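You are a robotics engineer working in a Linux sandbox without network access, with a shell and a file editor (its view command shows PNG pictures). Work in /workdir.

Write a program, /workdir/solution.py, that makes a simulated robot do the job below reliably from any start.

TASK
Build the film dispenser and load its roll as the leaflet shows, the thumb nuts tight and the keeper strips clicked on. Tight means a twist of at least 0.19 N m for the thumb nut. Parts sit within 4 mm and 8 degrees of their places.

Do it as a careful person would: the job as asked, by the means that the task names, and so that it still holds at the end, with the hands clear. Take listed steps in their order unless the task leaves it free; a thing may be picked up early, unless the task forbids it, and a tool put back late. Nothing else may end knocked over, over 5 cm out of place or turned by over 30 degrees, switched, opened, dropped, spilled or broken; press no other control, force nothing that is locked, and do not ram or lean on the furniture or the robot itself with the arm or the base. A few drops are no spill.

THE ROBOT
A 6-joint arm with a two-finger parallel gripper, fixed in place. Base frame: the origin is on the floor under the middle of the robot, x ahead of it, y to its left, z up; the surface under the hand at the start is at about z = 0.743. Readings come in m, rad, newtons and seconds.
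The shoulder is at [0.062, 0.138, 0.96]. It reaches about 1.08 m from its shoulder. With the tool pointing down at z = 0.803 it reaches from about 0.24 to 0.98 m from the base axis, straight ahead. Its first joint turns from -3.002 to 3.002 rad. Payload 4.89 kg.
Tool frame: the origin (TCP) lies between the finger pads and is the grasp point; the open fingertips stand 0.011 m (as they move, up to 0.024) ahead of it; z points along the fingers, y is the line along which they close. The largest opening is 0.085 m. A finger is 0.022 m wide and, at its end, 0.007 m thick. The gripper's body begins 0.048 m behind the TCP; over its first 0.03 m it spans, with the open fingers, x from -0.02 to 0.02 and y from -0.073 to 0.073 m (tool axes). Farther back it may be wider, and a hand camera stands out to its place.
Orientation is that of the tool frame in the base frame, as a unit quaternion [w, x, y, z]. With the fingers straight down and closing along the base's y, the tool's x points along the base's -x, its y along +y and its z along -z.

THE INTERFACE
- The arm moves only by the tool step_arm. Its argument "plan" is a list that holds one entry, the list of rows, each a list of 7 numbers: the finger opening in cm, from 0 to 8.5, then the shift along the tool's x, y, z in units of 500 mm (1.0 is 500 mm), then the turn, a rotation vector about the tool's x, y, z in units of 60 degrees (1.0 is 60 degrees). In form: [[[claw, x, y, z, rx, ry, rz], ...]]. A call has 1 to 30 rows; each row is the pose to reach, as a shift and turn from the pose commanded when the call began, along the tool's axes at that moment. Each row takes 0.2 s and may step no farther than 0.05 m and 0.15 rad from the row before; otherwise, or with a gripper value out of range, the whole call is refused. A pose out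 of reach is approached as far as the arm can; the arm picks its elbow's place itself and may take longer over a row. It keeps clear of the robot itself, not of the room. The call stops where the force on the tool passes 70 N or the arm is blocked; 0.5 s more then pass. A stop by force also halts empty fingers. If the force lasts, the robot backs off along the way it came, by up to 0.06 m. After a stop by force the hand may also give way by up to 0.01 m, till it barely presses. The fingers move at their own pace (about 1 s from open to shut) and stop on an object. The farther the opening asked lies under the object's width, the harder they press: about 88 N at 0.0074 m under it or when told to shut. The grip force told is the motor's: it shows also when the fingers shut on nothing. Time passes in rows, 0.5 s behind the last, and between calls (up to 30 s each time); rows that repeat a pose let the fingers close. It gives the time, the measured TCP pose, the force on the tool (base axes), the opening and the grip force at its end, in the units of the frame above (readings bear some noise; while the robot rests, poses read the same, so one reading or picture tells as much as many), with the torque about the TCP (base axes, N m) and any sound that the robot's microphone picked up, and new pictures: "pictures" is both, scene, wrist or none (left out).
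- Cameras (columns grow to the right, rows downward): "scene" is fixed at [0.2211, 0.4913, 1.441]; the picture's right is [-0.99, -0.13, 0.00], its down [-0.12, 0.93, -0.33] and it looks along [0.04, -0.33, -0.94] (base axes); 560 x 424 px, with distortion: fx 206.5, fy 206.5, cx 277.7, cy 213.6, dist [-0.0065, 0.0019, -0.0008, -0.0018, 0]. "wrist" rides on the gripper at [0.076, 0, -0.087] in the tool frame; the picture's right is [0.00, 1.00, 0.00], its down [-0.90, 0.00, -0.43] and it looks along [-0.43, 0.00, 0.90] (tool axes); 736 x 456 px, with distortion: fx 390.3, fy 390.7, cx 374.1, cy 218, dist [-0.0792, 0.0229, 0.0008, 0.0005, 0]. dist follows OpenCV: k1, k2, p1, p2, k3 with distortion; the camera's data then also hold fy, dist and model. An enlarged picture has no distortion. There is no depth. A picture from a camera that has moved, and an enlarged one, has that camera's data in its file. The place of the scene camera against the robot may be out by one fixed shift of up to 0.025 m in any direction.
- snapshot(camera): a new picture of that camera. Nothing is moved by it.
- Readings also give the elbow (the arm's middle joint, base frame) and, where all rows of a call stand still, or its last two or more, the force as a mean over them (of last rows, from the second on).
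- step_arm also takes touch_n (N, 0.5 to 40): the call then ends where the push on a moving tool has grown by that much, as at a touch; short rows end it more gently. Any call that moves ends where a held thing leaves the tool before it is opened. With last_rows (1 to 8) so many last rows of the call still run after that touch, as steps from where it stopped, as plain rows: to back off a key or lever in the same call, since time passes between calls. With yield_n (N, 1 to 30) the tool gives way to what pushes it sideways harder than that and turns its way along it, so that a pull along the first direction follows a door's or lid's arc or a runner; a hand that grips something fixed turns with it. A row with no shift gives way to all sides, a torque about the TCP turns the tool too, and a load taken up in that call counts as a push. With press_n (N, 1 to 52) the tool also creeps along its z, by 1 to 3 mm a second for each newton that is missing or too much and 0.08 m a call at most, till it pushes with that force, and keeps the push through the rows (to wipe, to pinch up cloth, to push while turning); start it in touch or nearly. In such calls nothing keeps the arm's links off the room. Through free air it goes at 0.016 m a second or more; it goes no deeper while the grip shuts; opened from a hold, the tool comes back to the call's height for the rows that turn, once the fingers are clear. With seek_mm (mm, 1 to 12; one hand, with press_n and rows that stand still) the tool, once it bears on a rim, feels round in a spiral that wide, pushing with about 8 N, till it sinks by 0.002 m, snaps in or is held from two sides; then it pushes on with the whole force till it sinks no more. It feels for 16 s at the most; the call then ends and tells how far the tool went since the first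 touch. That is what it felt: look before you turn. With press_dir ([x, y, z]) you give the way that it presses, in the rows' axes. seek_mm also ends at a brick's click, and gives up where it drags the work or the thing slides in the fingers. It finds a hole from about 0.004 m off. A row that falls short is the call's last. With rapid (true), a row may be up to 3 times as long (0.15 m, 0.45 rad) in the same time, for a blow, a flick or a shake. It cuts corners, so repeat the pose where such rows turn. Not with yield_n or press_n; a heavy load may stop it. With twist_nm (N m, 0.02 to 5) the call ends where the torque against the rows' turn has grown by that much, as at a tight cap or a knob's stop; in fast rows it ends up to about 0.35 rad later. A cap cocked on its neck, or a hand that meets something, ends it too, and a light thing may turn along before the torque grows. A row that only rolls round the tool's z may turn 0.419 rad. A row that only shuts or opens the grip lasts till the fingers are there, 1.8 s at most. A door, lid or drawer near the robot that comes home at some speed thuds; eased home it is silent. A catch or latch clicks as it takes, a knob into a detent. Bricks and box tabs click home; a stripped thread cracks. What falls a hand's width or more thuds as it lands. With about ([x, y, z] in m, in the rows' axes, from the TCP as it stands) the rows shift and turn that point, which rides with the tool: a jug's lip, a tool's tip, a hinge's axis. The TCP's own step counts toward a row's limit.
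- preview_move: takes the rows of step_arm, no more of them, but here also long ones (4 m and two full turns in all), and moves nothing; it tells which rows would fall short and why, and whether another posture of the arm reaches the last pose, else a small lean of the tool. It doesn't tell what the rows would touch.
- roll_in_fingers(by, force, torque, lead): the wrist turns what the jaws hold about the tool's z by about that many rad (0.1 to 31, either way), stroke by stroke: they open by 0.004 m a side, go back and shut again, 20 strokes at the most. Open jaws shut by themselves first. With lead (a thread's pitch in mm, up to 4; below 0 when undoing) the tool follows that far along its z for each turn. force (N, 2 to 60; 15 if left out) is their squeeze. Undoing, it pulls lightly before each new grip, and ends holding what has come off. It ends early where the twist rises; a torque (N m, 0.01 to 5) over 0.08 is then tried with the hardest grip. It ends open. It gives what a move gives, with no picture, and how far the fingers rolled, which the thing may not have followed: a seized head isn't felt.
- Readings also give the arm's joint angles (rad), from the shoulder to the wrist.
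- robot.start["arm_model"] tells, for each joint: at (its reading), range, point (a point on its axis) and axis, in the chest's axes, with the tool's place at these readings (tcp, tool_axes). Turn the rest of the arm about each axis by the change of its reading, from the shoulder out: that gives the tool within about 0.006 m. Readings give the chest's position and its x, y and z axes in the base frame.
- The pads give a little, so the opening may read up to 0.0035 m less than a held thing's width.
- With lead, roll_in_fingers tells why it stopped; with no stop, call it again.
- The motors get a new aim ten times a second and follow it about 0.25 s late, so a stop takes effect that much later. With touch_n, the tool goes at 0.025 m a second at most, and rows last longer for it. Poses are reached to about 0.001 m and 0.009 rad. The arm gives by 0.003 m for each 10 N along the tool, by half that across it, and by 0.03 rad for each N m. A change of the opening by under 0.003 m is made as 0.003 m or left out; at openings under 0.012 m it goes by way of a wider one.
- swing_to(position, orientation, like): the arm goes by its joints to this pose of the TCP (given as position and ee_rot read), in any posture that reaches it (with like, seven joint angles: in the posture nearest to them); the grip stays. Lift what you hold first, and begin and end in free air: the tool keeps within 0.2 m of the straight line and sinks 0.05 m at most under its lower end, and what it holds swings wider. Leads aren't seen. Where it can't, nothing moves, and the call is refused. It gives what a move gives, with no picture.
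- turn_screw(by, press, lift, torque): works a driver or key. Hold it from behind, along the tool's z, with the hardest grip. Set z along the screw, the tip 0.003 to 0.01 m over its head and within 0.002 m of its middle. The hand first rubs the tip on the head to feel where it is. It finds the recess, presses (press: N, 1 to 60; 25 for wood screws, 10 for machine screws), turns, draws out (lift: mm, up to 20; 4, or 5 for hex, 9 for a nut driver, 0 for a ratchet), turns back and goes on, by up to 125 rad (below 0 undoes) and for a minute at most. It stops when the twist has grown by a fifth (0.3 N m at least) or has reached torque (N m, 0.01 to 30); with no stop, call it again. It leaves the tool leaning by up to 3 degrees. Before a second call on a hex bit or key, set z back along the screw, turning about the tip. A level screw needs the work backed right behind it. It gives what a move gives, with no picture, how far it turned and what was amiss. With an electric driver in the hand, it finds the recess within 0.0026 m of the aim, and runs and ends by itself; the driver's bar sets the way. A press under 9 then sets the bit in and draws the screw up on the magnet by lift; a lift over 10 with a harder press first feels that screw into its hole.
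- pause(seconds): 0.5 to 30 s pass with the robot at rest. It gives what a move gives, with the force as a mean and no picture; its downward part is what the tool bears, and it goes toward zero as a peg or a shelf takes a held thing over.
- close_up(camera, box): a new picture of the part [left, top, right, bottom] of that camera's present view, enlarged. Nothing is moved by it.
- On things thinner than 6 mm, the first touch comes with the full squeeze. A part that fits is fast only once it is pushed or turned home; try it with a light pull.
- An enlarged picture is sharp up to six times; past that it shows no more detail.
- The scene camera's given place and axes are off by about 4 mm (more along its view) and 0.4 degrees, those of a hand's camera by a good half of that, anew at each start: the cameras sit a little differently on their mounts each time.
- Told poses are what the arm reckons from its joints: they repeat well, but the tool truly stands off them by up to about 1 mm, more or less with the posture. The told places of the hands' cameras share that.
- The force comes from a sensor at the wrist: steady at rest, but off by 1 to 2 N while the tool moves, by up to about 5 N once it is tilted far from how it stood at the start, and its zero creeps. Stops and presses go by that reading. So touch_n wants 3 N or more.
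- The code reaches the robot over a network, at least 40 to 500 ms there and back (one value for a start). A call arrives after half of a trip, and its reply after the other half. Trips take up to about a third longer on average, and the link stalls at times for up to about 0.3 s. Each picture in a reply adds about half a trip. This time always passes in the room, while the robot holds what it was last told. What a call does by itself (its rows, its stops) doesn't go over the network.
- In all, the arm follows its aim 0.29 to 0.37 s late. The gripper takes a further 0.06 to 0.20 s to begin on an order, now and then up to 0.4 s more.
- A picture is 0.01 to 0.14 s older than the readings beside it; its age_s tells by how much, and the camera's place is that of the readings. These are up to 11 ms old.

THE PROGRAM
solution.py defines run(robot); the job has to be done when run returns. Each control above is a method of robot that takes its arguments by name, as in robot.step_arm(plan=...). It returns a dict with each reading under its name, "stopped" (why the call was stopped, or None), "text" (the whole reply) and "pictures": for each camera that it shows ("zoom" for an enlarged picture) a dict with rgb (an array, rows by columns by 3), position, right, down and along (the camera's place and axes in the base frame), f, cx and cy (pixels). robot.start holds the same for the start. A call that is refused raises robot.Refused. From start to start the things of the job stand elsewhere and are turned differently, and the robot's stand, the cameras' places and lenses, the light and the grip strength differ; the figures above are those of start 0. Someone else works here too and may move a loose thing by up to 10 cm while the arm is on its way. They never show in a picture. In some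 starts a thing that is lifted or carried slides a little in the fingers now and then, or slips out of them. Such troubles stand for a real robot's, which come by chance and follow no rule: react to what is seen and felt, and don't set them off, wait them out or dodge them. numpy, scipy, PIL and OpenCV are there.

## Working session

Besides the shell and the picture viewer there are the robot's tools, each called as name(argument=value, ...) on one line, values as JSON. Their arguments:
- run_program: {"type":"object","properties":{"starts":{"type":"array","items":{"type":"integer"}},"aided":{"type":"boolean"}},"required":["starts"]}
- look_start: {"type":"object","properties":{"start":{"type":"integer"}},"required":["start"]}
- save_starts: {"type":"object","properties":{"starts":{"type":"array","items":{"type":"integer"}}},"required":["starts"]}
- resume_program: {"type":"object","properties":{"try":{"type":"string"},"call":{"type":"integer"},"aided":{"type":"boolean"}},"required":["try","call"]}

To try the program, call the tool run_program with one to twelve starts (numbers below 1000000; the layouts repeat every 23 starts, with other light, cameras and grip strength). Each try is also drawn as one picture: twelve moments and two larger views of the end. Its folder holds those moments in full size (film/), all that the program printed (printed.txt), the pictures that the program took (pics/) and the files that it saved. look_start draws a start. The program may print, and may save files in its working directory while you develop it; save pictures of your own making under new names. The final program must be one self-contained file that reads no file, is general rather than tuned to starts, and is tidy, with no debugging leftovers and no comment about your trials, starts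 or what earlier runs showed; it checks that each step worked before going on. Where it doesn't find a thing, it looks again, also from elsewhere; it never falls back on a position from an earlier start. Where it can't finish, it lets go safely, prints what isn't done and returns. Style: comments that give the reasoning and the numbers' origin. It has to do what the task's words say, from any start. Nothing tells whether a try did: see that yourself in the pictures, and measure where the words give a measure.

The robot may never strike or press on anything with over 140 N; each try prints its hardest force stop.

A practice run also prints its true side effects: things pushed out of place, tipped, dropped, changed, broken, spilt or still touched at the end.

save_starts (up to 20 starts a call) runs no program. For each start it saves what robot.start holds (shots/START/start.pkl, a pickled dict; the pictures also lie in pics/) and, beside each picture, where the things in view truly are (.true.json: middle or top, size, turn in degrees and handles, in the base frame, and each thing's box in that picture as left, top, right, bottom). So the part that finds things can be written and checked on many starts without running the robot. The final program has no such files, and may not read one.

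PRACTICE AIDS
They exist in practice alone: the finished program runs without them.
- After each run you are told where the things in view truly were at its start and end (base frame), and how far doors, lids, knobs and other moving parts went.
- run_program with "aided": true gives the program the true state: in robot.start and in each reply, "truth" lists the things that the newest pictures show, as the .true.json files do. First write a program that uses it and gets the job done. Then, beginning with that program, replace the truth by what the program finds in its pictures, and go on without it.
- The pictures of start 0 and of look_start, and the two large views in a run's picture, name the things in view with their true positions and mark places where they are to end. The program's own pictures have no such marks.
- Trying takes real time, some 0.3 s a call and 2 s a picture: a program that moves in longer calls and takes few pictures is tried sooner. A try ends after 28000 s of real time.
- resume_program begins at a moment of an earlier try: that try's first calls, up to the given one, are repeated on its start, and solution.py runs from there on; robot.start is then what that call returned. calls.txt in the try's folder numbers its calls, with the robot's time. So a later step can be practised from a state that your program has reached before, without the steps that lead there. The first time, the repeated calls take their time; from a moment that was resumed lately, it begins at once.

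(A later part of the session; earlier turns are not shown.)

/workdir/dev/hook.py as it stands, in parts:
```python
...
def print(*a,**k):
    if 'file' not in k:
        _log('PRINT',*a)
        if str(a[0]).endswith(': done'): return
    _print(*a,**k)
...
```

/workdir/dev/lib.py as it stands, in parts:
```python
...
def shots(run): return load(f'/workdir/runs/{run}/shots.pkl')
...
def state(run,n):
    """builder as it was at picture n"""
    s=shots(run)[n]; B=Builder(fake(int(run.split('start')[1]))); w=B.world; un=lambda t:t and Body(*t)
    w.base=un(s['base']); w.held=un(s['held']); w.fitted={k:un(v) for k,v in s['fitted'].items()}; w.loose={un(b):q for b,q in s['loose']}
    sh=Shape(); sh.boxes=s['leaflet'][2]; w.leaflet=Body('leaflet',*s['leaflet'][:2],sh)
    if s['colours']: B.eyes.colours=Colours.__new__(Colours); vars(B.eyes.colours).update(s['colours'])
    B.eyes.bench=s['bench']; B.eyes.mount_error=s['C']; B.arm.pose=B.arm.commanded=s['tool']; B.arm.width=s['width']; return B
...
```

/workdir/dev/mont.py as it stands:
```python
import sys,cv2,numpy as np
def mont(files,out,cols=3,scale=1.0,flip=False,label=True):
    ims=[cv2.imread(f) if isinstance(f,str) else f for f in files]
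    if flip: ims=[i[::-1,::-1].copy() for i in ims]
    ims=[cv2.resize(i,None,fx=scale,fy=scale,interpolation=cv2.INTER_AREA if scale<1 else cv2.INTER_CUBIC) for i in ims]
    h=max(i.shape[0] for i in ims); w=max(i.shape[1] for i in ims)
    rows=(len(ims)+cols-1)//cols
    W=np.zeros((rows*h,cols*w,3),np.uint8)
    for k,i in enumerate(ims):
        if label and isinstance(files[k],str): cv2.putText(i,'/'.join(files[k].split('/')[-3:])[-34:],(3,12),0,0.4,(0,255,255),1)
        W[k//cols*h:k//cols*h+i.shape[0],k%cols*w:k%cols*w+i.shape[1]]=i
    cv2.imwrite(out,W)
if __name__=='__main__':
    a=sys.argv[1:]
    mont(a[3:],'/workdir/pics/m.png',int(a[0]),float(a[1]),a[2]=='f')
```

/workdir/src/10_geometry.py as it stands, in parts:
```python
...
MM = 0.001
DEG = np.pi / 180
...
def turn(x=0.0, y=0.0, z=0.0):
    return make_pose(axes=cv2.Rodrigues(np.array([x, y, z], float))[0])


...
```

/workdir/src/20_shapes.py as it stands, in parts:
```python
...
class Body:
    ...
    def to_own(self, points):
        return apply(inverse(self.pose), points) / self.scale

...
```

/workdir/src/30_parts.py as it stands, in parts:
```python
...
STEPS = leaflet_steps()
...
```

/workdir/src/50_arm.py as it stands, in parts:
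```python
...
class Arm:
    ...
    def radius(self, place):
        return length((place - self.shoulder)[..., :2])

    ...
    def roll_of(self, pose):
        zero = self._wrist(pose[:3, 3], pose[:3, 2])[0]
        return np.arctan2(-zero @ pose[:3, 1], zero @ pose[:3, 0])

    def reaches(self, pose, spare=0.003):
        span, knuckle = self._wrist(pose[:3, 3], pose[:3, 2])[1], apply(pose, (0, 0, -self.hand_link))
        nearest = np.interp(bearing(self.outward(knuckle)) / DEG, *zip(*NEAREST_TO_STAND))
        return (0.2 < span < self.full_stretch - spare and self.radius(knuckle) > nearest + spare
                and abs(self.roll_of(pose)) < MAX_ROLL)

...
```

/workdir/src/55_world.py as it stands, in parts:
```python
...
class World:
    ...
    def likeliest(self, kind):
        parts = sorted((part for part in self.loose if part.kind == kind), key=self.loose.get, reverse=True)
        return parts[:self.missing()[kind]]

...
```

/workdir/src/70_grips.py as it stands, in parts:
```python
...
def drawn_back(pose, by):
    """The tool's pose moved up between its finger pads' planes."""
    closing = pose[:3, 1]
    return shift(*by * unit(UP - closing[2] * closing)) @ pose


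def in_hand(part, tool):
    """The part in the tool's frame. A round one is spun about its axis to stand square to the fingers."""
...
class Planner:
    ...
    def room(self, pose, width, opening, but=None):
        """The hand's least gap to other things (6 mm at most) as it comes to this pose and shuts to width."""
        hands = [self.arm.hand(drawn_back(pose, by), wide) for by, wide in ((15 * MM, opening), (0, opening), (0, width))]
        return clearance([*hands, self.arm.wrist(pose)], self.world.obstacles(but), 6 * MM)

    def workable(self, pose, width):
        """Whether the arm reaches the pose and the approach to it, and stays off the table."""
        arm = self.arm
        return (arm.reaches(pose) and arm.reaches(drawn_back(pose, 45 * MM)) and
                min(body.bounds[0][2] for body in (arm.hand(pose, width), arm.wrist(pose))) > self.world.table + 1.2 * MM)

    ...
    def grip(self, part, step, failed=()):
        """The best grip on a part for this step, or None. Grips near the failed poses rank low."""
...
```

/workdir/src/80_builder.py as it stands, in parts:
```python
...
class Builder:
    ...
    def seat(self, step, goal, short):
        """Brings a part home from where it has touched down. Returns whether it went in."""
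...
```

```bash
cd /workdir; cat src/60_eyes.py; cat dev/lib.py dev/hook.py dev/drop.py dev/mk.sh
```

```text
# --------------------------------------------------------------------------
# Looking. All of it is done with the wrist camera, whose mount is measured
# against the base.
# --------------------------------------------------------------------------

class Eyes:
    # The fingers fill the picture's lower part, so things are put above its middle.
    AIM = unit([0, -0.17, 1])

    def __init__(self, robot, pilot):
        self.robot, self.pilot, self.arm, self.world = robot, pilot, pilot.arm, pilot.world
        self.mount = inverse(self.arm.pose) @ Picture(robot.start["pictures"]["wrist"]).told
        self.mount_error = np.eye(4)
        self.colours = self.bench = None
        self.tours, self.false_leads = 0, []

    def look(self, zoom=False):
        if zoom:
            rows, columns = np.shape(self.robot.start["pictures"]["wrist"]["rgb"])[:2]
            box = [int(0.135 * columns), 0, int(0.865 * columns), int(0.73 * rows)]
            data = self.robot.close_up(camera="wrist", box=box)["pictures"]["zoom"]
        else:
            data = self.robot.snapshot(camera="wrist")["pictures"]["wrist"]
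        fingers = Body("hand", self.arm.pose, MM, hand_shape(int(round(self.arm.width / MM)), True))
        return Picture(data, self.mount_error, [fingers])

    def view(self, target, distance, roll=0.0, pointing=-UP, zoom=False):
        """A picture of target. The tool leans outward or inward, or stays farther off, where it has to."""
        arm = self.arm
        leans = (0, 0.1, -0.1, 0.2, -0.2, 0.3, -0.3, 0.4, 0.5, 0.6, 0.7, 0.8)
        for farther, lean in itertools.product((0, 0.04, 0.08, 0.14, 0.2), leans):
            along, place = unit(pointing + lean * arm.outward(target)), np.array(target, float)
            for _ in range(3):
                pose = arm.pose_with(place, along, np.clip(roll, -2.7, 2.7))
                place += target - apply(pose @ self.mount, self.AIM * (distance + farther))
                place += max(0.0, 0.3 - arm.radius(place)) * arm.outward(place)
            if arm.reaches(pose, 0.01) and self.pilot.free(pose, 20 * MM, WIDE_OPEN):
                self.pilot.travel(pose, WIDE_OPEN)
                return self.look(zoom)
        raise Setback("no place to look from")

    # ---- The base ----

    def find_base(self):
        """Sweeps round the robot until the base shows. Returns a picture of it."""
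        arm = self.arm
        ahead = bearing(arm.outward(arm.place))
        for radius, swing in itertools.product((0.65, 0.8, 0.5), (0, 30, -30, 60, -60, 90, -90)):
            with contextlib.suppress(Setback):
                return self.home_in(arm.shoulder + radius * level(ahead + swing * DEG))
        raise Setback("the base was not found")

    def home_in(self, place):
        """Looks for a pale plate round place and makes sure from above that it is the base."""
        for least in (0.55, 0.7, 0.7):
            target = np.array([*place[:2], TABLE_GUESS + BASE.top * MM])
            picture = self.view(target, 0.46)
            score, base = spot_base(picture, target, np.geomspace(0.92, 1.24, 6) * MM)
            if score < least:
                break
            place = base.place
            if length(place - target) < 0.05:
                fit = fit_either_way(base, [picture], (5 * MM, 5 * MM, 12 * MM, 0, 0, 0.03))
                if fit.support > 0.7:
                    self.world.base = fit.body
                    return picture
        raise Setback("the base is not here")

    def measure_base(self):
        """Measures the base and the camera's mount together, from views all round and a touch."""
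        world, arm = self.world, self.arm
        pictures = [self.view(world.base.middle, distance, roll * DEG, unit(lean * arm.outward(world.base.place) - UP), True)
                    for distance, roll, lean in ((0.42, 0, 0), (0.3, 85, 0), (0.28, 155, 0), (0.22, 0, 0.25), (0.3, -85, 0))
                    if roll < 90 or arm.radius(world.base.place) < 0.8]
        base = fit_either_way(world.base, pictures[:1], (3 * MM, 3 * MM, 5 * MM, 0, 0, 0.01)).body
        error, fits = self.mount_error, []
        for picture in pictures:
            fits.append(Fit(base, [Picture(picture.data, error, picture.hand)], (5 * MM, 5 * MM, 7 * MM, 0.006, 0.006, 0.01)))
            base, error = calibrate(base, error, fits)
        fits = [Fit(base, [Picture(picture.data, error, picture.hand)], (MM, MM, MM, 0.002, 0.002, 0.003))
                for picture in pictures]
        if any(fit.support < 0.6 or length(fit.change[:3]) > 2 * MM for fit in fits):
            raise Setback("the views of the base don't agree")
        world.base = base
        touched = self.feel(base.to_world((0, 0, BASE.top)))
        world.base, self.mount_error = calibrate(base, error, fits, touched)

    def feel(self, point):
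        """The point, near this one, at which the shut fingertips meet something on their way down."""
        arm = self.arm
        above = arm.pose_with(point + (fingertip(0) + 15 * MM) * UP, -UP, 0)
        self.pilot.travel(above, 0.0)
        arm.tare()
        felt = arm.move(raised(above, -30 * MM), speed=0.015, touch_n=4)
        if felt:
            arm.rows([arm.commanded] * 3, press_n=4)
        touched = arm.place - fingertip(0) * UP
        arm.move(above)
        if not felt:
            raise Setback("the base is not where it was seen")
        return touched

    def locate_base(self, picture, others=()):
        """Follows the base as it slides a little under the work. False if the picture doesn't bear it out."""
        world = self.world
        for spread in ((MM, MM, 0, 0, 0, 0.005), (6 * MM, 6 * MM, 0, 0, 0, 0.03)):
            fit = Fit(world.base, [picture], spread, others, riders=world.on_base())
            if fit.presence > 0.7:
                world.base = fit.body
                return True
        return False

    def base_turn(self, pivot):
        """How far the base has turned about the pivot since it was last seen."""
        world = self.world
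        fit = Fit(world.base, [self.look()], (MM, MM, 0, 0, 0, 0.04), frame=pivot, riders=world.on_base())
        world.base = fit.body
        return abs(fit.change[5])

    def find_base_again(self):
        """Finds the base, with all that is on it, after somebody has moved it."""
        world, old = self.world, self.world.base
        size = 2 * old.scale * np.array([BASE.half_length, BASE.half_width])
        for roll in (0, 1.2, -1.2):
            picture = self.view(old.middle, 0.55, roll)
            view = TopView(picture, old.to_world((0, 0, BASE.top)), 0.36, 4 * MM)
            covered = (1 - self.colours.maps(picture)["table"]) * (1 - picture.silhouette([world.leaflet]))
            held = self.pilot.bodies(self.arm.pose)[2:]
            fits = []
            for _, place in view.patches(view.of(covered), size, 45, 0.3, 2):
                for angle in (0, np.pi):
                    base = old.at(raised(place, -BASE.top * old.scale) @ turn(z=angle))
                    fits.append(Fit(base, [picture], (12 * MM, 12 * MM, 0, 0, 0, 0.06), held,
                                    riders=[part.moved(base.pose) for part in world.fitted.values()]))
            fit = max(fits, key=lambda fit: fit.support, default=None)
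            if fit and fit.presence > 0.7:
                world.base = fit.body
                return
        raise Setback("the base was not found again")

    # ---- The loose parts ----

    def set_up(self):
        """Finds the base, the leaflet and the parts."""
        world = self.world
        self.colours = Colours(self.find_base(), world.base)
        # The base stands about square to the bench, whose frame has y away from the robot.
        outward = bearing(self.arm.outward(world.base.place))
        outward += wrap(bearing(world.base.pose[:3, 1]) - outward, np.pi / 2)
        self.bench, self.tours = shift(*world.base.place) @ turn(z=outward - np.pi / 2), 0
        pictures = list(self.tour())
        leaflet = spot_leaflet(pictures, self.colours, world.base, level(outward))
        if not leaflet:
            raise Setback("the leaflet was not found")
        world.leaflet = leaflet
        self.measure_base()
        pictures = [Picture(picture.data, self.mount_error, picture.hand) for picture in pictures]
        world.leaflet = spot_leaflet(pictures, self.colours, world.base, level(outward)) or leaflet
        world.outline = spot_table(pictures, self.colours, world.base.place)
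        self.locate_rest(pictures, [self.take_stock(picture) for picture in pictures], world.base.place, 0.7)

    def tour(self):
        """Overlapping pictures of the whole bench. Each tour looks from other places than the last."""
        aside, back, roll = ((0, 0, 0), (0.18, -0.08, 0.6), (-0.18, 0.08, -0.6))[self.tours % 3]
        self.tours += 1
        for column, x in enumerate((-0.38, 0, 0.38)):
            for y in (-0.22, -0.06, 0.1, 0.26)[::(-1) ** column]:
                target = apply(self.bench, (x + aside, y + back, 0))
                # This roll lays the picture's long side along the bench.
                square = wrap(bearing(self.arm.outward(target)) - bearing(self.bench[:3, 1])) - 0.25
                with contextlib.suppress(Setback):
                    yield self.view(target, 0.48, square + roll)

    def take_stock(self, picture, radius=0.42):
        """Strikes out the parts that the picture shows to be gone and enters those that it shows."""
        world, maps = self.world, loose_maps(picture, self.colours, self.world)
        for part in list(world.loose):
            top = part.skin[part.skin[:, 2] >= part.middle[2]]
            if picture.shows(top, world.fixed()).mean() > 0.8 and cover(picture, maps, part) < 0.35:
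                del world.loose[part]
        centre = picture.on_level(picture.to_pixels(self.AIM), world.table)
        for quality, part in sorted(spot_parts(picture, maps, centre, radius, world), key=lambda entry: -entry[0]):
            if world.inside_edge(part.middle) > -0.05 and (quality > SURE or not any(
                    same_place(part, other) for other in self.false_leads if other.kind == part.kind)):
                world.add(part, quality)
        return maps

    def search(self, kind, near):
        """Looks round near, then over the base and then the whole bench, till all parts of this kind are found."""
        world = self.world
        places = [np.array([*point[:2], world.table]) for point in (near, world.base.place)]
        views = (self.view(place, 0.4, roll) for place in places for roll in (0, 1.5, -1.5))
        for picture in itertools.chain(views, self.tour()):
            self.take_stock(picture)
            if world.all_found(kind):
                break

    def two_views(self, part):
        """Pictures of a part from either side of its length, which together tell its height."""
        arm = self.arm
        long = length((part.bounds[1] - part.bounds[0])[:2])
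        outward = arm.outward(part.middle)
        across = part.level_frame[:3, 1] if part.kind not in ROUND else np.cross(UP, outward)
        across *= 1 if across @ outward >= 0 else -1
        first = self.view(part.middle, 0.21 + 0.5 * long, 0, unit(-UP - 0.3 * across))
        return [first, self.view(part.middle, 0.21 + 0.5 * long, 0, unit(arm.pose[:3, 2] + 0.57 * across))]

    def side_views(self, part):
        """Enlarged pictures of a long part's two flanks, from about 45 degrees."""
        for side in np.outer((1, -1), part.level_frame[:3, 1]):
            # The camera is turned to the outside, where its own tilt adds to that of the tool.
            pointing, y = unit(-UP - 0.55 * side), np.cross(side, UP)
            roll = self.arm.roll_of(make_pose(part.middle, np.column_stack([np.cross(y, pointing), y, pointing])))
            yield self.view(part.middle, 0.21, roll, pointing, zoom=True)

    def inspect(self, guess):
        """The part's exact pose; what lies round it is entered too."""
        world = self.world
        pictures = self.two_views(guess)
        maps = [self.take_stock(picture, 0.22) for picture in pictures]
        near = [part for part in world.loose if part.kind == guess.kind and length(part.middle - guess.middle) < 0.03]
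        guess = min(near, key=lambda part: length(part.middle - guess.middle), default=guess)
        world.loose.pop(guess, None)
        fit = fit_closely(guess, pictures, maps, world)
        if fit.presence < 0.6 or min(cover(*view, fit.body) for view in zip(pictures, maps)) < 0.4:
            self.false_leads.append(guess)
            raise Lost(f"the {guess.kind} is not where it seemed to be", guess)
        part = pocket_down(fit.body, list(self.side_views(fit.body))) if guess.kind == "keeper" else fit.body
        world.add(part, 1.0)
        self.locate_rest(pictures, maps, part.middle, 0.16)
        return part

    def locate_rest(self, pictures, maps, centre, radius):
        """Renews what is known of the rest within radius of centre."""
        world = self.world
        points = [spot_wood(*view, centre, radius, world) for view in zip(pictures, maps)]
        if world.rest:
            points.append(world.rest.skin[length((world.rest.skin - centre)[:, :2]) > radius])
        world.rest = Cloud(np.vstack(points)) if sum(map(len, points)) else None

    def last_look(self, part):
        """The part as seen from just above it; somebody may have moved it while the arm was on its way."""
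        world, picture = self.world, self.look()
        maps = loose_maps(picture, self.colours, world)
        fit = Fit(part, with_maps([picture], [maps], part.kind), (MM, MM, 0, 0, 0, 0.01 * (part.kind not in ROUND)),
                  world.fixed(), part.level_frame)
        if fit.presence < 0.5:
            del world.loose[part]
            raise Lost(f"the {part.kind} has been moved", part)
        return fit.body

    def locate_held(self, picture):
        """Measures the held part, which may have slid or turned between the pads, and returns it."""
        arm, world = self.arm, self.world
        part, pads = world.held.moved(arm.pose), arm.pose @ shift(z=fingertip(arm.width) - 6 * MM)
        still = Fit(part, [picture], (MM, 0.6 * MM, 0.6 * MM, 0.004, 0.008, 0.006), frame=pads)
        slid = Fit(part, [picture], (6 * MM, 0.6 * MM, 4 * MM, 0.01, 0.12, 0.01), frame=pads)
        fit = slid if slid.support > still.support + 0.08 else still
        if part.kind in RODS:
            fit = fit_ends(fit.body, [picture])
        # Some 80 % of a held part's edges show; only 65 % of a bar's, which is as dark as the shade under it.
        if fit.presence < (0.58 if part.kind == "bar" else 0.7):
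            raise Setback(f"the {part.kind} has shifted in the fingers")
        world.held = in_hand(part.at(fit.body.pose), arm.pose)
        return world.held.moved(arm.pose)

    def locate_seat(self, step, picture, held):
        """The step's seat, measured on the very part that takes it: the cheeks have play on their studs."""
        world, seat = self.world, step.seat(self.world.base)
        if step.kind in RODS:
            return seat
        bodies = [world.base, *world.on_base()]
        cheeks = [body for body in bodies if body.kind == "cheek" and step.kind == "keeper"]
        taker = min(cheeks, key=lambda cheek: length(cheek.place - seat.place), default=world.base)
        others = [held, *(body for body in bodies if body is not taker)]
        fit = Fit(taker, [picture], (0.5 * MM, 0.5 * MM, 0, 0, 0, 0.004), others, seat.pose)
        return seat.at(seat.pose @ nudge(fit.change))

    def views_along_slots(self, target, distance):
        """Pictures of the base from its left, its right and above; the first two show the floors of the slots."""
        along = make_pose(target, self.world.base.pose[:3, :3]) @ turn(x=np.pi)
        roll = wrap(self.arm.roll_of(along), np.pi)
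        for roll in (roll, roll - np.copysign(np.pi, roll), 0):
            picture = self.view(target, distance, roll)
            if not self.locate_base(picture):
                self.find_base_again()
                raise Setback("the base has been moved")
            yield picture

    def sees_fitted(self, step, picture):
        """Whether the picture shows the step's part in its seat, or None if that is hidden."""
        world, seat = self.world, step.seat(self.world.base)
        others = [world.base, *(part.moved(world.base.pose) for name, part in world.fitted.items() if name != step.name)]
        fit = Fit(seat, [picture], (MM, 0 if step.kind == "bar" else MM, 0.5 * MM, 0.005, 0.005, 0.005), others)
        if fit.share_seen < 0.3:
            return None
        if step.kind == "bar":
            # A bar's dark flank may not show against the shade under it, but a slot without a pin shows blue.
            x = (BAR.half_body + BAR.half_length) / 2
            pins = seat.to_world([[(side * x, y, BAR.pin_radius) for y in (0, -1.5, 1.5)] for side in (-1, 1)])
            empty = sample(self.colours.maps(picture)["cheek"], picture.project(pins)).min(1) > 0.9
            return fit.presence > 0.3 and not empty.any() if picture.shows(pins[:, 0], others).all() else None
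        part = fit_ends(fit.body, [picture], others).body if step.kind in RODS else fit.body
        return fit.presence > 0.55 and step.holds(world.base, part)


import itertools,functools,cv2,numpy as np,pickle,glob,sys,time
from types import SimpleNamespace
from scipy.spatial.transform import Rotation
import copy
from scipy.spatial import cKDTree
from scipy.optimize import least_squares
sys.path.insert(0,'/workdir/dev')
from mont import mont
np.set_printoptions(suppress=True,precision=3,linewidth=200)
PIXEL_ORIGIN=0.5
for f in sorted(glob.glob('/workdir/src/*.py')): exec(compile(open(f).read(),f,'exec'))
def overlay(probes,pic=None,k=1):
    pic=pic or probes[0].picture
    im=cv2.resize(pic.rgb[:,:,::-1],None,fx=k,fy=k,interpolation=cv2.INTER_CUBIC)
    for p in probes:
        ok,off=p.matches(1.5)
        for q,o in zip(p.pixels,ok): cv2.circle(im,tuple(int(round(v*16)) for v in (q+.5)*k-.5),14,(0,255,0) if o else (0,0,255),-1,cv2.LINE_AA,4)
    return im
load=lambda f:pickle.load(open(f,'rb'))
MOUNT=make_pose([0.0770,-0.0003,-0.0862],np.column_stack([[0,1,0],[-0.9027,0,-0.4302],[-0.4302,0,0.9027]]))
def finger_shape(w):
    s=Shape(); s.boxes=hand_shape(w).boxes[:10]; return s
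def wpic(f,C=np.eye(4),w=85):
    d=load(f); p=Picture(d,C); p.hand=[Body('hand',p.told@inverse(MOUNT),MM,finger_shape(w))]; p.data=d; return p

def log_of(st):
    L=load(glob.glob(f'/workdir/runs/02[45]_start{st}/log.pkl')[0]); out=[]
    for tag,d,pose,T in L:
        if tag!='touch': d=dict(d); d['rgb']=cv2.imdecode(d['rgb'],1)
        out.append((tag,d,pose,T))
    return out
STARTS=[115,116,117,119,120,121,123,124,125,128,130,134,136,137]
NAME={'base':'dispenser base','cheek':'side cheek','nut':'thumb nut','keeper':'keeper strip','post':'dish post','dish':'cup dish','roller':'cradle roller','bar':'guide bar','roll':'narrow film roll'}
KIND={v:k for k,v in NAME.items()}
def true_body(kind,t,S):
    z=t['centre'][2] if kind in RODS else t['foot_top_z'][0]
    return Body(kind,shift(*t['centre'][:2],z)@turn(z=(t['yaw']-(90 if kind in('cheek','keeper') else 0))*DEG),S)
def P(l,C=np.eye(4)): return Picture(l[1],C,[Body('hand',l[2],MM,hand_shape(85,True))])
def world_of(st):
    L=log_of(st); bp,S,C=load('/workdir/dev/cal.pkl')[st]; T={}
    for l in L:
        if l[0]!='touch':
            for t in l[3] or []:
                if t['name'] in KIND and t['name']!='dispenser base': T[t['name'],round(t['centre'][0],2),round(t['centre'][1],2)]=t
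    parts=[]
    for t in T.values():
        b=true_body(KIND[t['name']],t,S); b.truth=t
        if not any(o.kind==b.kind and length(o.place-b.place)<0.008 for o in parts): parts.append(b)
    return L,Body('base',bp,S),C,parts


def fake(st): return SimpleNamespace(start=load(f'/workdir/shots/{st%23}/start.pkl'),Refused=KeyError)
@functools.lru_cache(None)
def shots(run): return load(f'/workdir/runs/{run}/shots.pkl')
def shot(run,n,C=None):
    s=shots(run)[n]; d=dict(s['data']); d['rgb']=cv2.imread(sorted(glob.glob(f'/workdir/runs/{run}/pics/*.png'),key=lambda f:int(f.split('/')[-1].split('_')[0]))[list(shots(run)).index(n)-len(shots(run))])[:,:,::-1].copy()
    return Picture(d,s['C'] if C is None else C,[Body('hand',s['tool'],MM,hand_shape(int(round(s['width']/MM)),True))])
def state(run,n):
    """builder as it was at picture n"""
    s=shots(run)[n]; B=Builder(fake(int(run.split('start')[1]))); w=B.world; un=lambda t:t and Body(*t)
    w.base=un(s['base']); w.held=un(s['held']); w.fitted={k:un(v) for k,v in s['fitted'].items()}; w.loose={un(b):q for b,q in s['loose']}
    sh=Shape(); sh.boxes=s['leaflet'][2]; w.leaflet=Body('leaflet',*s['leaflet'][:2],sh)
    if s['colours']: B.eyes.colours=Colours.__new__(Colours); vars(B.eyes.colours).update(s['colours'])
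    B.eyes.bench=s['bench']; B.eyes.mount_error=s['C']; B.arm.pose=B.arm.commanded=s['tool']; B.arm.width=s['width']; return B
def truths(run,n,kind=None):
    s=shots(run)[n]; return [t for t in s['truth'] or [] if kind is None or t['name']==NAME[kind]]


# ---------------- dev hooks ----------------
import time,pickle,traceback,sys
np.set_printoptions(suppress=True,precision=1,linewidth=250)
_LOG=open('log.txt','w'); _T0=time.time(); _S=SimpleNamespace(n=0,clock=0,truth=None,pics=0,b=None)
def _log(*a): print(f'[{_S.n} {_S.clock:.0f}s]',*a,file=_LOG,flush=True)
_STD=('clock','position','ee_rot','force','moment','width','gripper_force','joint angles','elbow','chest position','chest axes','mean force',"joints allow a turn about the tool's z of")
_NAME={'base':'dispenser base','cheek':'side cheek','nut':'thumb nut','keeper':'keeper strip','post':'dish post','dish':'cup dish','roller':'cradle roller','bar':'guide bar','roll':'narrow film roll'}
class _Robot:
    def __init__(s,r): s.r=r; s.start=r.start; s.Refused=r.Refused
    def __getattr__(s,k):
        def f(**kw):
            _S.n+=1; r=getattr(s.r,k)(**kw); _S.clock=r.get('clock',_S.clock)
            if k in('snapshot','close_up'): _S.truth=r.get('truth'); return r
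            extra=[l[:110] for l in r['text'].split('\n') if l.split(':')[0] not in _STD and l.strip()]
            opts={a:b for a,b in kw.items() if a not in('plan','press_dir')}
            if extra or opts: _log('  ',k,opts,np.array(r['position'])*1000,'F',np.array(r['force']),'Mz',r['moment'][2],'w',r['width'],r['gripper_force'],extra)
            return r
        return f
def _err(b):
    T=[t for t in _S.truth or [] if t['name']==_NAME.get(b.kind)]
    if not T: return ''
    c=b.to_world(np.mean([np.vstack(skins_of(b.shape)).min(0),np.vstack(skins_of(b.shape)).max(0)],0))
    t=min(T,key=lambda t:length(c-t['centre'])); return f"err {(c-t['centre'])*1000} tilt {t['tilt']}"
_Fit=Fit.__init__
def _fit(s,body,pictures,spread,*a,**k):
    _Fit(s,body,pictures,spread,*a,**k)
    fr=sys._getframe(1)
    while fr.f_code.co_name.startswith('<'): fr=fr.f_back
    who=fr.f_code.co_name
    if who in('fit_lying','fit_ends'): return
    _log('  fit',who,body.kind,'%.2f/%.2f'%(s.support,s.presence),'n',sum(len(p.points) for p in s.probes),s.change*1000,_err(s.body),'pic',[getattr(p,'no',0) for p in pictures][:2])
    for p in s.probes:
        if hasattr(p.picture,'no'):
            im=_S.ims.setdefault(p.picture.no,p.picture.rgb[:,:,2::-1].astype(np.uint8).copy())
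            for q,o in zip(p.pixels,p.matches(1.5)[0]): cv2.circle(im,tuple(int(round(v*16)) for v in q),12,(0,255,0) if o else (0,0,255),-1,cv2.LINE_AA,4)
            cv2.imwrite(f'o{p.picture.no:04d}.jpg',im)
    for k in list(_S.ims)[:-3]: del _S.ims[k]
_S.ims={}
Fit.__init__=_fit
def _wrap(cls,name,show):
    f=getattr(cls,name)
    def g(s,*a,**k):
        t=time.process_time(); r=f(s,*a,**k); show(s,a,r,time.process_time()-t); return r
    setattr(cls,name,g)
def _looked(s,a,r,t):
    r.no=_S.n; d={k:v for k,v in r.data.items() if k!='rgb'}; w=s.world
    pack=lambda b:b and (b.kind,b.pose,b.scale)
    _S.shots[r.no]=dict(data=d,tool=s.arm.pose,width=s.arm.width,C=s.mount_error,truth=_S.truth,base=pack(w.base),held=pack(w.held),fitted={k:pack(v) for k,v in w.fitted.items()},loose=[(pack(b),q) for b,q in w.loose.items()],leaflet=(w.leaflet.pose,w.leaflet.scale,w.leaflet.shape.boxes),colours=s.colours and vars(s.colours),bench=s.bench,held_width=s.arm.held_width,opening=s.arm.opening)
_S.shots={}
_wrap(Eyes,'look',_looked)
_wrap(Planner,'grip',lambda s,a,r,t:_log(' grip',a[0].kind,a[0].middle*1000,'r %.2f'%s.arm.radius(a[0].middle),r and 'cost %.1f fits %d lean %.0f roll %.1f open+%.0f'%(r.cost,r.fits,np.arccos(min(1,-r.pose[2,2]))/DEG,s.arm.roll_of(r.pose),(r.opening-r.width)*1000),'t %.1f'%t))
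_wrap(Builder,'lower',lambda s,a,r,t:_log(' lower short %.1f'%(r*1000)))
_wrap(Eyes,'set_up',lambda s,a,r,t:_log('SETUP scale %.4f'%(s.world.base.scale*1000),s.world.base.place*1000,' '.join(sorted(b.kind+('' if upright(b) else 'L')+'%.0f'%(100*q) for b,q in s.world.loose.items())),'cpu %.0f'%t))
_wrap(Eyes,'feel',lambda s,a,r,t:_log(' feel %.1f'%((r[2]-a[0][2])*1000)))
_wrap(Eyes,'sees_fitted',lambda s,a,r,t:_log(' sees',a[0].name,r))
_fe=fit_ends
def fit_ends(rod,*a):
    f=_fe(rod,*a); _log('  ends',rod.kind,'%.2f/%.2f'%(f.support,f.presence),f.count,'%.1f'%(length(f.body.place-rod.place)*1000),_err(f.body)); return f
_print=print
def print(*a,**k):
    if 'file' not in k:
        _log('PRINT',*a)
        if str(a[0]).endswith(': done'): return
    _print(*a,**k)
_run=run
def run(robot):
    try: _run(_Robot(robot))
    except Exception: _log(traceback.format_exc()); _print(traceback.format_exc()[-600:])
    pickle.dump(_S.shots,open('shots.pkl','wb'))
    _print('calls',_S.n,'clock',_S.clock,'wall %.0f cpu %.0f'%(time.time()-_T0,time.process_time()))

# ---- dev: injected drops ----
_D=SimpleNamespace(plan=None,seen=set(),rng=None,b=None)
_P_DROP=0.4
_pick=Builder.pick
def _pick2(s,part,step):
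    if _D.rng is None: _D.rng=np.random.default_rng(int(np.asarray(s.robot.start['pictures']['wrist']['rgb']).sum()))
    _D.plan=None; _D.b=s; g=_pick(s,part,step)
    if step.name not in _D.seen and _D.rng.random()<_P_DROP*(0.5 if step.kind=='nut' else 1):
        _D.plan=['base',_D.rng.integers(0,12)] if _D.rng.random()<0.6 else ['any',_D.rng.integers(0,25)]
    _D.seen.add(step.name); return g
Builder.pick=_pick2
_rows=Arm.rows
def _rows2(s,poses,openings=None,**o):
    w=_D.b and _D.b.world
    if _D.plan and w.held and not o and not openings:
        for k,p in enumerate(poses):
            if _D.plan[0]=='any' or w.floor(w.held.moved(p).middle)>w.table: _D.plan[1]-=1
            if _D.plan[1]<0 and k<27:
                shut=s.opening; b=w.held.moved(p); _D.plan=None
                poses=(poses+poses[-1:]*3)[:k+3]
                _rows(s,poses,[shut]*k+[min(_D.b.grip.width+4*MM,WIDE_OPEN)]*3)
                _rows(s,[s.commanded]*3)
                _rows(s,[s.commanded]*2,[shut]*2); r='the held thing left the tool'
                _print(f'*DROP {b.kind} at',np.round(w.base.to_own(b.middle))); _log('INJECT',b.kind,np.round(w.base.to_own(b.middle)))
                return r
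    return _rows(s,poses,openings,**o)
Arm.rows=_rows2
Builder.ATTEMPTS=6
cd /workdir; cat src/*.py dev/hook.py $1 > solution.py; python3 -m py_compile solution.py
```

```bash
cd /workdir; grep -n "PRINT\|INJECT\| grip " runs/036_start240/log.txt | tail -50 | cut -c1-200; cat src/50_arm.py
```

```text
488:[898 1994s]  grip bar [545.  698.2 750.8] r 0.85 cost 4.0 fits 0 lean 0 roll -0.3 open+18 t 2.6
489:[898 1994s]  grip bar [825.4 173.3 759.1] r 0.78 cost 5.3 fits 0 lean 0 roll 0.9 open+18 t 6.5
494:[903 2009s]  grip bar [545.4 697.6 750.9] r 0.85 cost 4.0 fits 0 lean 0 roll -0.3 open+18 t 2.6
499:[915 2035s]  grip bar [547.3 696.6 750.8] r 0.85 cost 4.0 fits 0 lean 0 roll -0.3 open+18 t 2.6
500:[915 2035s]  grip bar [825.4 173.3 759.1] r 0.78 cost 5.3 fits 0 lean 0 roll 0.9 open+18 t 6.2
505:[920 2050s]  grip bar [547.5 696.5 751.1] r 0.85 cost 4.0 fits 0 lean 0 roll -0.3 open+18 t 2.6
510:[932 2076s]  grip bar [549.5 695.  750.8] r 0.85 cost 4.0 fits 0 lean 0 roll -0.3 open+18 t 2.6
511:[932 2076s]  grip bar [825.4 173.3 759.1] r 0.78 cost 5.3 fits 0 lean 0 roll 0.9 open+18 t 6.2
516:[937 2091s]  grip bar [549.5 694.8 751.3] r 0.85 cost 4.0 fits 0 lean 0 roll -0.3 open+18 t 2.5
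521:[952 2121s]  grip bar [551.7 693.5 750.8] r 0.85 cost 4.0 fits 0 lean 0 roll 0.3 open+18 t 2.5
522:[952 2121s]  grip bar [825.4 173.3 759.1] r 0.78 cost 5.3 fits 0 lean 0 roll 0.9 open+18 t 6.4
527:[957 2136s]  grip bar [551.  692.9 751. ] r 0.85 cost 4.0 fits 0 lean 0 roll 0.3 open+18 t 2.5
532:[973 2168s]  grip bar [540.2 701.5 750.8] r 0.85 cost 4.0 fits 0 lean 0 roll -0.2 open+18 t 2.5
533:[973 2168s]  grip bar [825.4 173.3 759.1] r 0.78 cost 5.3 fits 0 lean 0 roll 0.9 open+18 t 6.2
538:[978 2182s]  grip bar [541.3 701.5 751.1] r 0.85 cost 4.0 fits 0 lean 0 roll -0.2 open+18 t 2.4
541:[986 2199s] PRINT rear bar: no grip was found to fit it in
544:[990 2208s]  grip bar [542.7 699.8 750.8] r 0.85 cost 4.0 fits 0 lean 0 roll -0.2 open+18 t 2.5
545:[990 2208s]  grip bar [825.4 173.3 759.1] r 0.78 cost 5.3 fits 0 lean 0 roll 0.9 open+18 t 6.3
550:[995 2223s]  grip bar [543.3 699.1 751.2] r 0.85 cost 4.0 fits 0 lean 0 roll -0.2 open+18 t 2.5
555:[1010 2252s]  grip bar [545.7 697.7 750.8] r 0.85 cost 4.0 fits 0 lean 0 roll -0.3 open+18 t 2.5
556:[1010 2252s]  grip bar [825.4 173.3 759.1] r 0.78 cost 5.3 fits 0 lean 0 roll 0.9 open+18 t 6.2
561:[1015 2267s]  grip bar [546.3 696.8 750.9] r 0.85 cost 4.0 fits 0 lean 0 roll -0.2 open+18 t 2.6
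566:[1027 2293s]  grip bar [549.  695.4 750.8] r 0.85 cost 4.0 fits 0 lean 0 roll -0.3 open+18 t 2.6
567:[1027 2293s]  grip bar [825.4 173.3 759.1] r 0.78 cost 5.3 fits 0 lean 0 roll 0.9 open+18 t 6.2
572:[1032 2308s]  grip bar [549.9 694.7 751.1] r 0.85 cost 4.0 fits 0 lean 0 roll -0.3 open+18 t 2.5
577:[1047 2338s]  grip bar [552.  693.3 750.8] r 0.85 cost 4.0 fits 0 lean 0 roll 0.3 open+18 t 2.5
578:[1047 2338s]  grip bar [825.4 173.3 759.1] r 0.78 cost 5.3 fits 0 lean 0 roll 0.9 open+18 t 6.2
583:[1052 2352s]  grip bar [552.9 692.4 751.1] r 0.85 cost 4.0 fits 0 lean 0 roll 0.3 open+18 t 2.5
588:[1067 2383s]  grip bar [541.9 700.3 750.8] r 0.85 cost 4.0 fits 0 lean 0 roll -0.2 open+18 t 2.5
589:[1067 2383s]  grip bar [825.4 173.3 759.1] r 0.78 cost 5.3 fits 0 lean 0 roll 0.9 open+18 t 6.2
594:[1072 2397s]  grip bar [541.9 698.8 751. ] r 0.85 cost 4.0 fits 0 lean 0 roll -0.2 open+18 t 2.6
597:[1080 2415s] PRINT rear bar: no grip was found to fit it in
600:[1084 2423s]  grip bar [544.5 698.5 750.8] r 0.85 cost 4.0 fits 0 lean 0 roll -0.3 open+18 t 2.5
601:[1084 2423s]  grip bar [825.4 173.3 759.1] r 0.78 cost 5.3 fits 0 lean 0 roll 0.9 open+18 t 6.0
606:[1089 2438s]  grip bar [544.8 698.8 750.9] r 0.85 cost 4.0 fits 0 lean 0 roll -0.3 open+18 t 2.5
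611:[1107 2472s]  grip bar [545.9 697.5 750.8] r 0.85 cost 4.0 fits 0 lean 0 roll -0.3 open+18 t 2.7
612:[1107 2472s]  grip bar [825.4 173.3 759.1] r 0.78 cost 5.3 fits 0 lean 0 roll 0.9 open+18 t 6.6
617:[1112 2487s]  grip bar [545.9 697.  751.3] r 0.85 cost 4.0 fits 0 lean 0 roll -0.2 open+18 t 2.6
622:[1127 2518s]  grip bar [548.1 696.  750.8] r 0.85 cost 4.0 fits 0 lean 0 roll -0.3 open+18 t 2.7
623:[1127 2518s]  grip bar [825.4 173.3 759.1] r 0.78 cost 5.3 fits 0 lean 0 roll 0.9 open+18 t 6.6
628:[1132 2533s]  grip bar [548.8 696.5 751. ] r 0.85 cost 4.0 fits 0 lean 0 roll -0.3 open+18 t 2.7
633:[1145 2561s]  grip bar [550.7 694.2 750.8] r 0.85 cost 4.0 fits 0 lean 0 roll -0.3 open+18 t 2.7
634:[1145 2561s]  grip bar [825.4 173.3 759.1] r 0.78 cost 5.3 fits 0 lean 0 roll 0.9 open+18 t 6.6
639:[1150 2576s]  grip bar [550.9 694.  751.2] r 0.85 cost 4.0 fits 0 lean 0 roll -0.3 open+18 t 2.6
644:[1162 2602s]  grip bar [553.4 692.3 750.8] r 0.85 cost 4.0 fits 0 lean 0 roll 0.3 open+18 t 2.6
645:[1162 2602s]  grip bar [825.4 173.3 759.1] r 0.78 cost 5.3 fits 0 lean 0 roll 0.9 open+18 t 6.4
650:[1167 2617s]  grip bar [553.8 691.7 750.9] r 0.85 cost 4.0 fits 0 lean 0 roll 0.3 open+18 t 2.6
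653:[1175 2635s] PRINT rear bar: no grip was found to fit it in
654:[1175 2635s] PRINT rear bar: giving up
655:[1175 2635s] PRINT Not done: rear bar, front bar, left keeper, right keeper, film roll, post, dish
# --------------------------------------------------------------------------
# The arm.
# --------------------------------------------------------------------------

WIDE_OPEN = 0.085
ROW_TIME = 0.2
MAX_ROLL = 2.85  # of the last joint, which ends at 2.96 rad
# The robot's stand has a mast at its right rear. The arm meets it 80 degrees to the right, and the
# elbow does as the hand is drawn in on the left. These are bearings (degrees) and the wrist's least
# distance from the first joint there (m), as preview_move gives them, with 20 mm to spare.
NEAREST_TO_STAND = ((-79, 2.0), (-78, 0.2), (46, 0.2), (56, 0.36), (75, 0.42), (130, 0.54))


class Setback(Exception):
    """A step didn't work out; the caller may look again and retry."""


class Lost(Setback):
    """A part is no longer where it was; part gives its last known pose."""

    def __init__(self, message, part):
        super().__init__(message)
        self.part = part


class Arm:
    """Moves the tool between poses and keeps track of the commanded one, to which rows refer."""

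    def __init__(self, robot):
        self.robot = robot
        model = robot.start["arm_model"]
        points, axes = np.array(model["point"]), np.array(model["axis"])
        self.shoulder = points[0] + robot.start["chest position"]
        self.full_stretch = sum(length(np.cross(points[b] - points[a], axes[1])) for a, b in ((1, 3), (3, 4)))
        self.side_offset = (points[5] - points[0]) @ axes[1]
        self.wrist_link = abs((points[6] - points[5]) @ axes[5])
        self.hand_link = (model["tcp"] - points[5]) @ axes[6]
        self.opening = min(robot.start["width"], WIDE_OPEN)
        self.force_zero, self.twist_zero, self.held_width, self.sounds = np.zeros(3), 0.0, 0.0, []
        self.wrist_shape = Shape()
        self.wrist_shape.box((-60, -60 - self.side_offset / MM, -60), (60 + self.wrist_link / MM, 60, 60))
        self.note(robot.start)
        self.commanded = self.pose

    def note(self, reply):
        w, x, y, z = reply["ee_rot"]
        self.pose = make_pose(reply["position"], Rotation.from_quat([x, y, z, w]).as_matrix())
        self.force = np.array(reply.get("mean force", reply["force"])) - self.force_zero
        self.twist = reply["moment"][2] - self.twist_zero
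        self.width, self.grip_force = reply["width"], reply["gripper_force"]
        self.squeezing = self.grip_force > 5
        self.sounds += [line for line in reply["text"].splitlines() if line.startswith("heard")]
        return reply

    @property
    def place(self):
        return self.pose[:3, 3]

    def outward(self, place):
        return unit((place - self.shoulder) * (1, 1, 0))

    def radius(self, place):
        return length((place - self.shoulder)[..., :2])

    def _wrist(self, place, pointing):
        """The tool's x axis with the last joint at zero, and the span from shoulder to wrist."""
        knuckle = place - self.hand_link * pointing - self.shoulder
        swing = bearing(knuckle) - np.arcsin(min(self.side_offset / length(knuckle[:2]), 1))
        zero = unit(np.cross(level(swing + np.pi / 2), pointing))
        wrist = knuckle + self.wrist_link * zero
        return zero, np.hypot(wrist @ level(swing), wrist[2])

    def pose_with(self, place, pointing, roll):
        zero = self._wrist(place, pointing)[0]
        return make_pose(place, np.column_stack([zero, np.cross(pointing, zero), pointing])) @ turn(z=roll)

    def roll_of(self, pose):
        zero = self._wrist(pose[:3, 3], pose[:3, 2])[0]
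        return np.arctan2(-zero @ pose[:3, 1], zero @ pose[:3, 0])

    def reaches(self, pose, spare=0.003):
        span, knuckle = self._wrist(pose[:3, 3], pose[:3, 2])[1], apply(pose, (0, 0, -self.hand_link))
        nearest = np.interp(bearing(self.outward(knuckle)) / DEG, *zip(*NEAREST_TO_STAND))
        return (0.2 < span < self.full_stretch - spare and self.radius(knuckle) > nearest + spare
                and abs(self.roll_of(pose)) < MAX_ROLL)

    def between(self, start, goal, shares):
        """Poses on the straight way; the last joint turns evenly, so it never meets its ends."""
        first, last = self.roll_of(start), self.roll_of(goal)
        return [self.pose_with((1 - s) * start[:3, 3] + s * goal[:3, 3],
                               unit((1 - s) * start[:3, 2] + s * goal[:3, 2]), (1 - s) * first + s * last)
                for s in shares]

    def way(self, start, goal, speed):
        """Rows from start to goal, each within the limits of 0.05 m and 0.15 rad."""
        count = int(np.ceil(length(goal[:3, 3] - start[:3, 3]) / min(speed * ROW_TIME, 0.049))) or 1
        while True:
            poses = self.between(start, goal, np.arange(count + 1) / count)
            worst = max(length(rotation_vector(inverse(a) @ b)) for a, b in zip(poses, poses[1:]))
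            if worst < 0.14:
                return poses[1:]
            count = int(count * worst / 0.14) + 1

    def send(self, steps, openings=None, **options):
        """One step_arm call; each step is a shift and a rotation vector from the commanded pose.

        Returns why the arm stopped early, if it did."""
        openings = openings or [self.opening] * len(steps)
        # Rows are carried out to 0.1 mm; rounding them here keeps the bookkeeping exact.
        steps = np.round(steps, 4)
        plan = np.column_stack([100 * np.array(openings), steps[:, :3] / 0.5, steps[:, 3:] / (60 * DEG)])
        reply = self.note(self.robot.step_arm(plan=[plan.tolist()], **options))
        self.opening, self.commanded = openings[-1], self.commanded @ nudge(steps[-1])
        self.reconcile()
        return reply["stopped"] or ("a row fell short" if "out of reach" in reply["text"] else None)

    def rows(self, poses, openings=None, **options):
        steps = [inverse(self.commanded) @ pose for pose in poses]
        return self.send([[*step[:3, 3], *rotation_vector(step)] for step in steps], openings, **options)

    def rolling(self, roll, pace, place):
        """Steps that take the TCP to a place close by and then turn the last joint to roll, by pace (rad) a row."""
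        angle, aside = roll - self.roll_of(self.commanded), apply(inverse(self.commanded), place)
        return [[*aside, 0, 0, part] for part in np.linspace(0, angle, int(np.ceil(abs(angle) / pace)) + 1)]

    def reconcile(self):
        """Takes the commanded pose from the readings where a stop or a press has changed it.

        The arm gives by 0.3 mm per newton along the tool and half that across it. Differences
        within its dead band (0.6 mm, 0.007 rad) say nothing."""
        give = self.pose[:3, :3].T @ self.force * (0.15 * MM, 0.15 * MM, 0.3 * MM)
        error = inverse(self.commanded) @ self.pose @ shift(*-give * (length(self.force) > 3))
        moved, turned = error[:3, 3], rotation_vector(error)
        self.commanded = self.commanded @ nudge([*moved * (np.abs(moved) > 0.8 * MM),
                                                 *turned * (np.abs(turned) > 0.008)])

    def move(self, *goals, speed=0.245, rest=0, **options):
        """Goes through the goals and rests for some rows. Returns why it stopped early, if it did."""
        poses = [self.commanded]
        for goal in goals:
            poses += self.way(poses[-1], goal, speed)
        poses = poses[1:] + poses[-1:] * rest
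        while poses:
            # A call has 30 rows, and a rotation vector flips over at half a turn.
            count = sum(1 for _ in itertools.takewhile(
                lambda pose: length(rotation_vector(inverse(self.commanded) @ pose)) < 2.4, poses[:30]))
            stopped = self.rows(poses[:count], **options)
            if stopped:
                return stopped
            poses = poses[count:]
        return None

    def settle(self, goal):
        """Goes to goal as exactly as the dead band allows."""
        self.move(goal, speed=0.05, rest=1)
        for _ in range(3):
            error = goal[:3, 3] - self.place
            if length(error[:2]) < 0.45 * MM:
                break
            self.move(shift(*error[:2]) @ self.commanded, rest=1)

    def set_opening(self, opening):
        self.rows([self.commanded] * 2, [float(np.clip(opening, 0, WIDE_OPEN))] * 2)

    def tare(self):
        """Takes the present force and twist, read at rest in free air, as zero."""
        self.force_zero, self.force = self.force_zero + self.force, np.zeros(3)
        self.twist_zero, self.twist = self.twist_zero + self.twist, 0.0

    def hand(self, pose, opening=None):
        opening = self.width if opening is None else opening
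        return Body("hand", pose, MM, hand_shape(int(round(opening / MM))))

    def wrist(self, pose):
        """The wrist's joints, which don't roll with the tool."""
        knuckle = pose @ turn(z=-self.roll_of(pose)) @ shift(z=-self.hand_link)
        return Body("wrist", knuckle, MM, self.wrist_shape)
```

```bash
cd /workdir; cat > /tmp/a.py <<'E'
exec(open('/workdir/dev/lib.py').read())
run='036_start240'; ns=list(shots(run)); n=min(k for k in ns if k>700)
B=state(run,n); w=B.world; pl=B.planner; arm=B.arm
print('base',w.base.place, arm.radius(w.base.place))
for b,q in w.loose.items(): print(b.kind,b.middle,round(q,2),w.base.to_own(b.middle))
step=[s for s in STEPS if s.name=='rear bar'][0]
bar=w.likeliest('bar')[0]
g=pl.grip(bar,step); print(g.cost,g.fits)
held=in_hand(bar,g.pose); seat=step.seat(w.base).pose
for k in range(2):
  for tilt in (0,12,-12,24,-24):
    way=turn(z=np.pi*k)@turn(x=tilt*DEG)@inverse(held.pose); p=seat@way
    print(k,tilt,arm.reaches(p),arm.reaches(drawn_back(p,45*MM)),pl.workable(p,g.width),'roll %.2f'%arm.roll_of(p),[round(pl.room(p,g.width,g.width+gap)*1000,1) for gap in (12*MM,5*MM)])
E
python3 /tmp/a.py; grep -n "PRINT\|INJECT" runs/036_start240/log.txt | head -40
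```

```text
base [0.73  0.51  0.744] 0.8417653563045521
dish [0.408 0.572 0.756] 0.55 [231.027 167.501  11.471]
keeper [0.595 0.332 0.751] 0.76 [-32.644 191.215   6.192]
keeper [0.518 0.457 0.751] 0.78 [ 92.206 166.238   6.378]
roll [0.65  0.448 0.775] 0.46 [ 8.014 87.187 27.041]
roll [1.073 0.287 0.765] 0.6 [-345.849  -86.108   17.905]
bar [0.825 0.173 0.759] 0.71 [-270.634  138.937   12.833]
post [0.579 0.638 0.763] 0.8 [171.266  20.111  17.158]
bar [0.543 0.699 0.751] 0.9 [231.5     6.194   6.541]
4.037335680742356 False
0 0 True True True roll 1.32 [np.float64(-11.7), np.float64(-11.7)]
0 12 True True True roll 1.34 [np.float64(-12.3), np.float64(-12.3)]
0 -12 True True True roll 1.30 [np.float64(-13.3), np.float64(-13.3)]
0 24 True True True roll 1.37 [np.float64(-13.9), np.float64(-13.9)]
0 -24 True True True roll 1.30 [np.float64(-14.9), np.float64(-14.9)]
1 0 True True True roll -1.91 [np.float64(-11.9), np.float64(-11.9)]
1 12 True True True roll -1.93 [np.float64(-13.5), np.float64(-13.5)]
1 -12 True True True roll -1.88 [np.float64(-12.2), np.float64(-12.2)]
1 24 True True True roll -1.93 [np.float64(-15.1), np.float64(-15.1)]
1 -24 True True True roll -1.84 [np.float64(-13.8), np.float64(-13.8)]
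32:[74 138s] PRINT left cheek: done
54:[142 277s] PRINT right cheek: done
63:[164 314s] INJECT nut [209.  82.  28.]
64:[164 314s] PRINT rear left nut: the nut slipped out of the fingers
72:[175 330s] PRINT rear left nut: the nut has been moved
115:[238 500s] PRINT rear left nut: done
123:[259 538s] INJECT nut [-30.  21.  59.]
124:[259 538s] PRINT front left nut: the nut slipped out of the fingers
167:[326 705s] PRINT front left nut: done
210:[388 865s] PRINT rear right nut: done
216:[407 903s] PRINT front right nut: the nut slipped out of the fingers
256:[469 1062s] PRINT front right nut: done
266:[490 1102s] INJECT roller [-57.  55.  87.]
267:[490 1102s] PRINT rear roller: the roller slipped out of the fingers
286:[520 1154s] PRINT rear roller: done
295:[577 1263s] INJECT roller [-112.  -49.   74.]
296:[577 1263s] PRINT front roller: the roller slipped out of the fingers
319:[616 1333s] PRINT front roller: done
373:[713 1562s] PRINT rear bar: no grip was found to fit it in
429:[804 1774s] PRINT rear bar: no grip was found to fit it in
485:[894 1986s] PRINT rear bar: no grip was found to fit it in
541:[986 2199s] PRINT rear bar: no grip was found to fit it in
597:[1080 2415s] PRINT rear bar: no grip was found to fit it in
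653:[1175 2635s] PRINT rear bar: no grip was found to fit it in
654:[1175 2635s] PRINT rear bar: giving up
655:[1175 2635s] PRINT Not done: rear bar, front bar, left keeper, right keeper, film roll, post, dish
```

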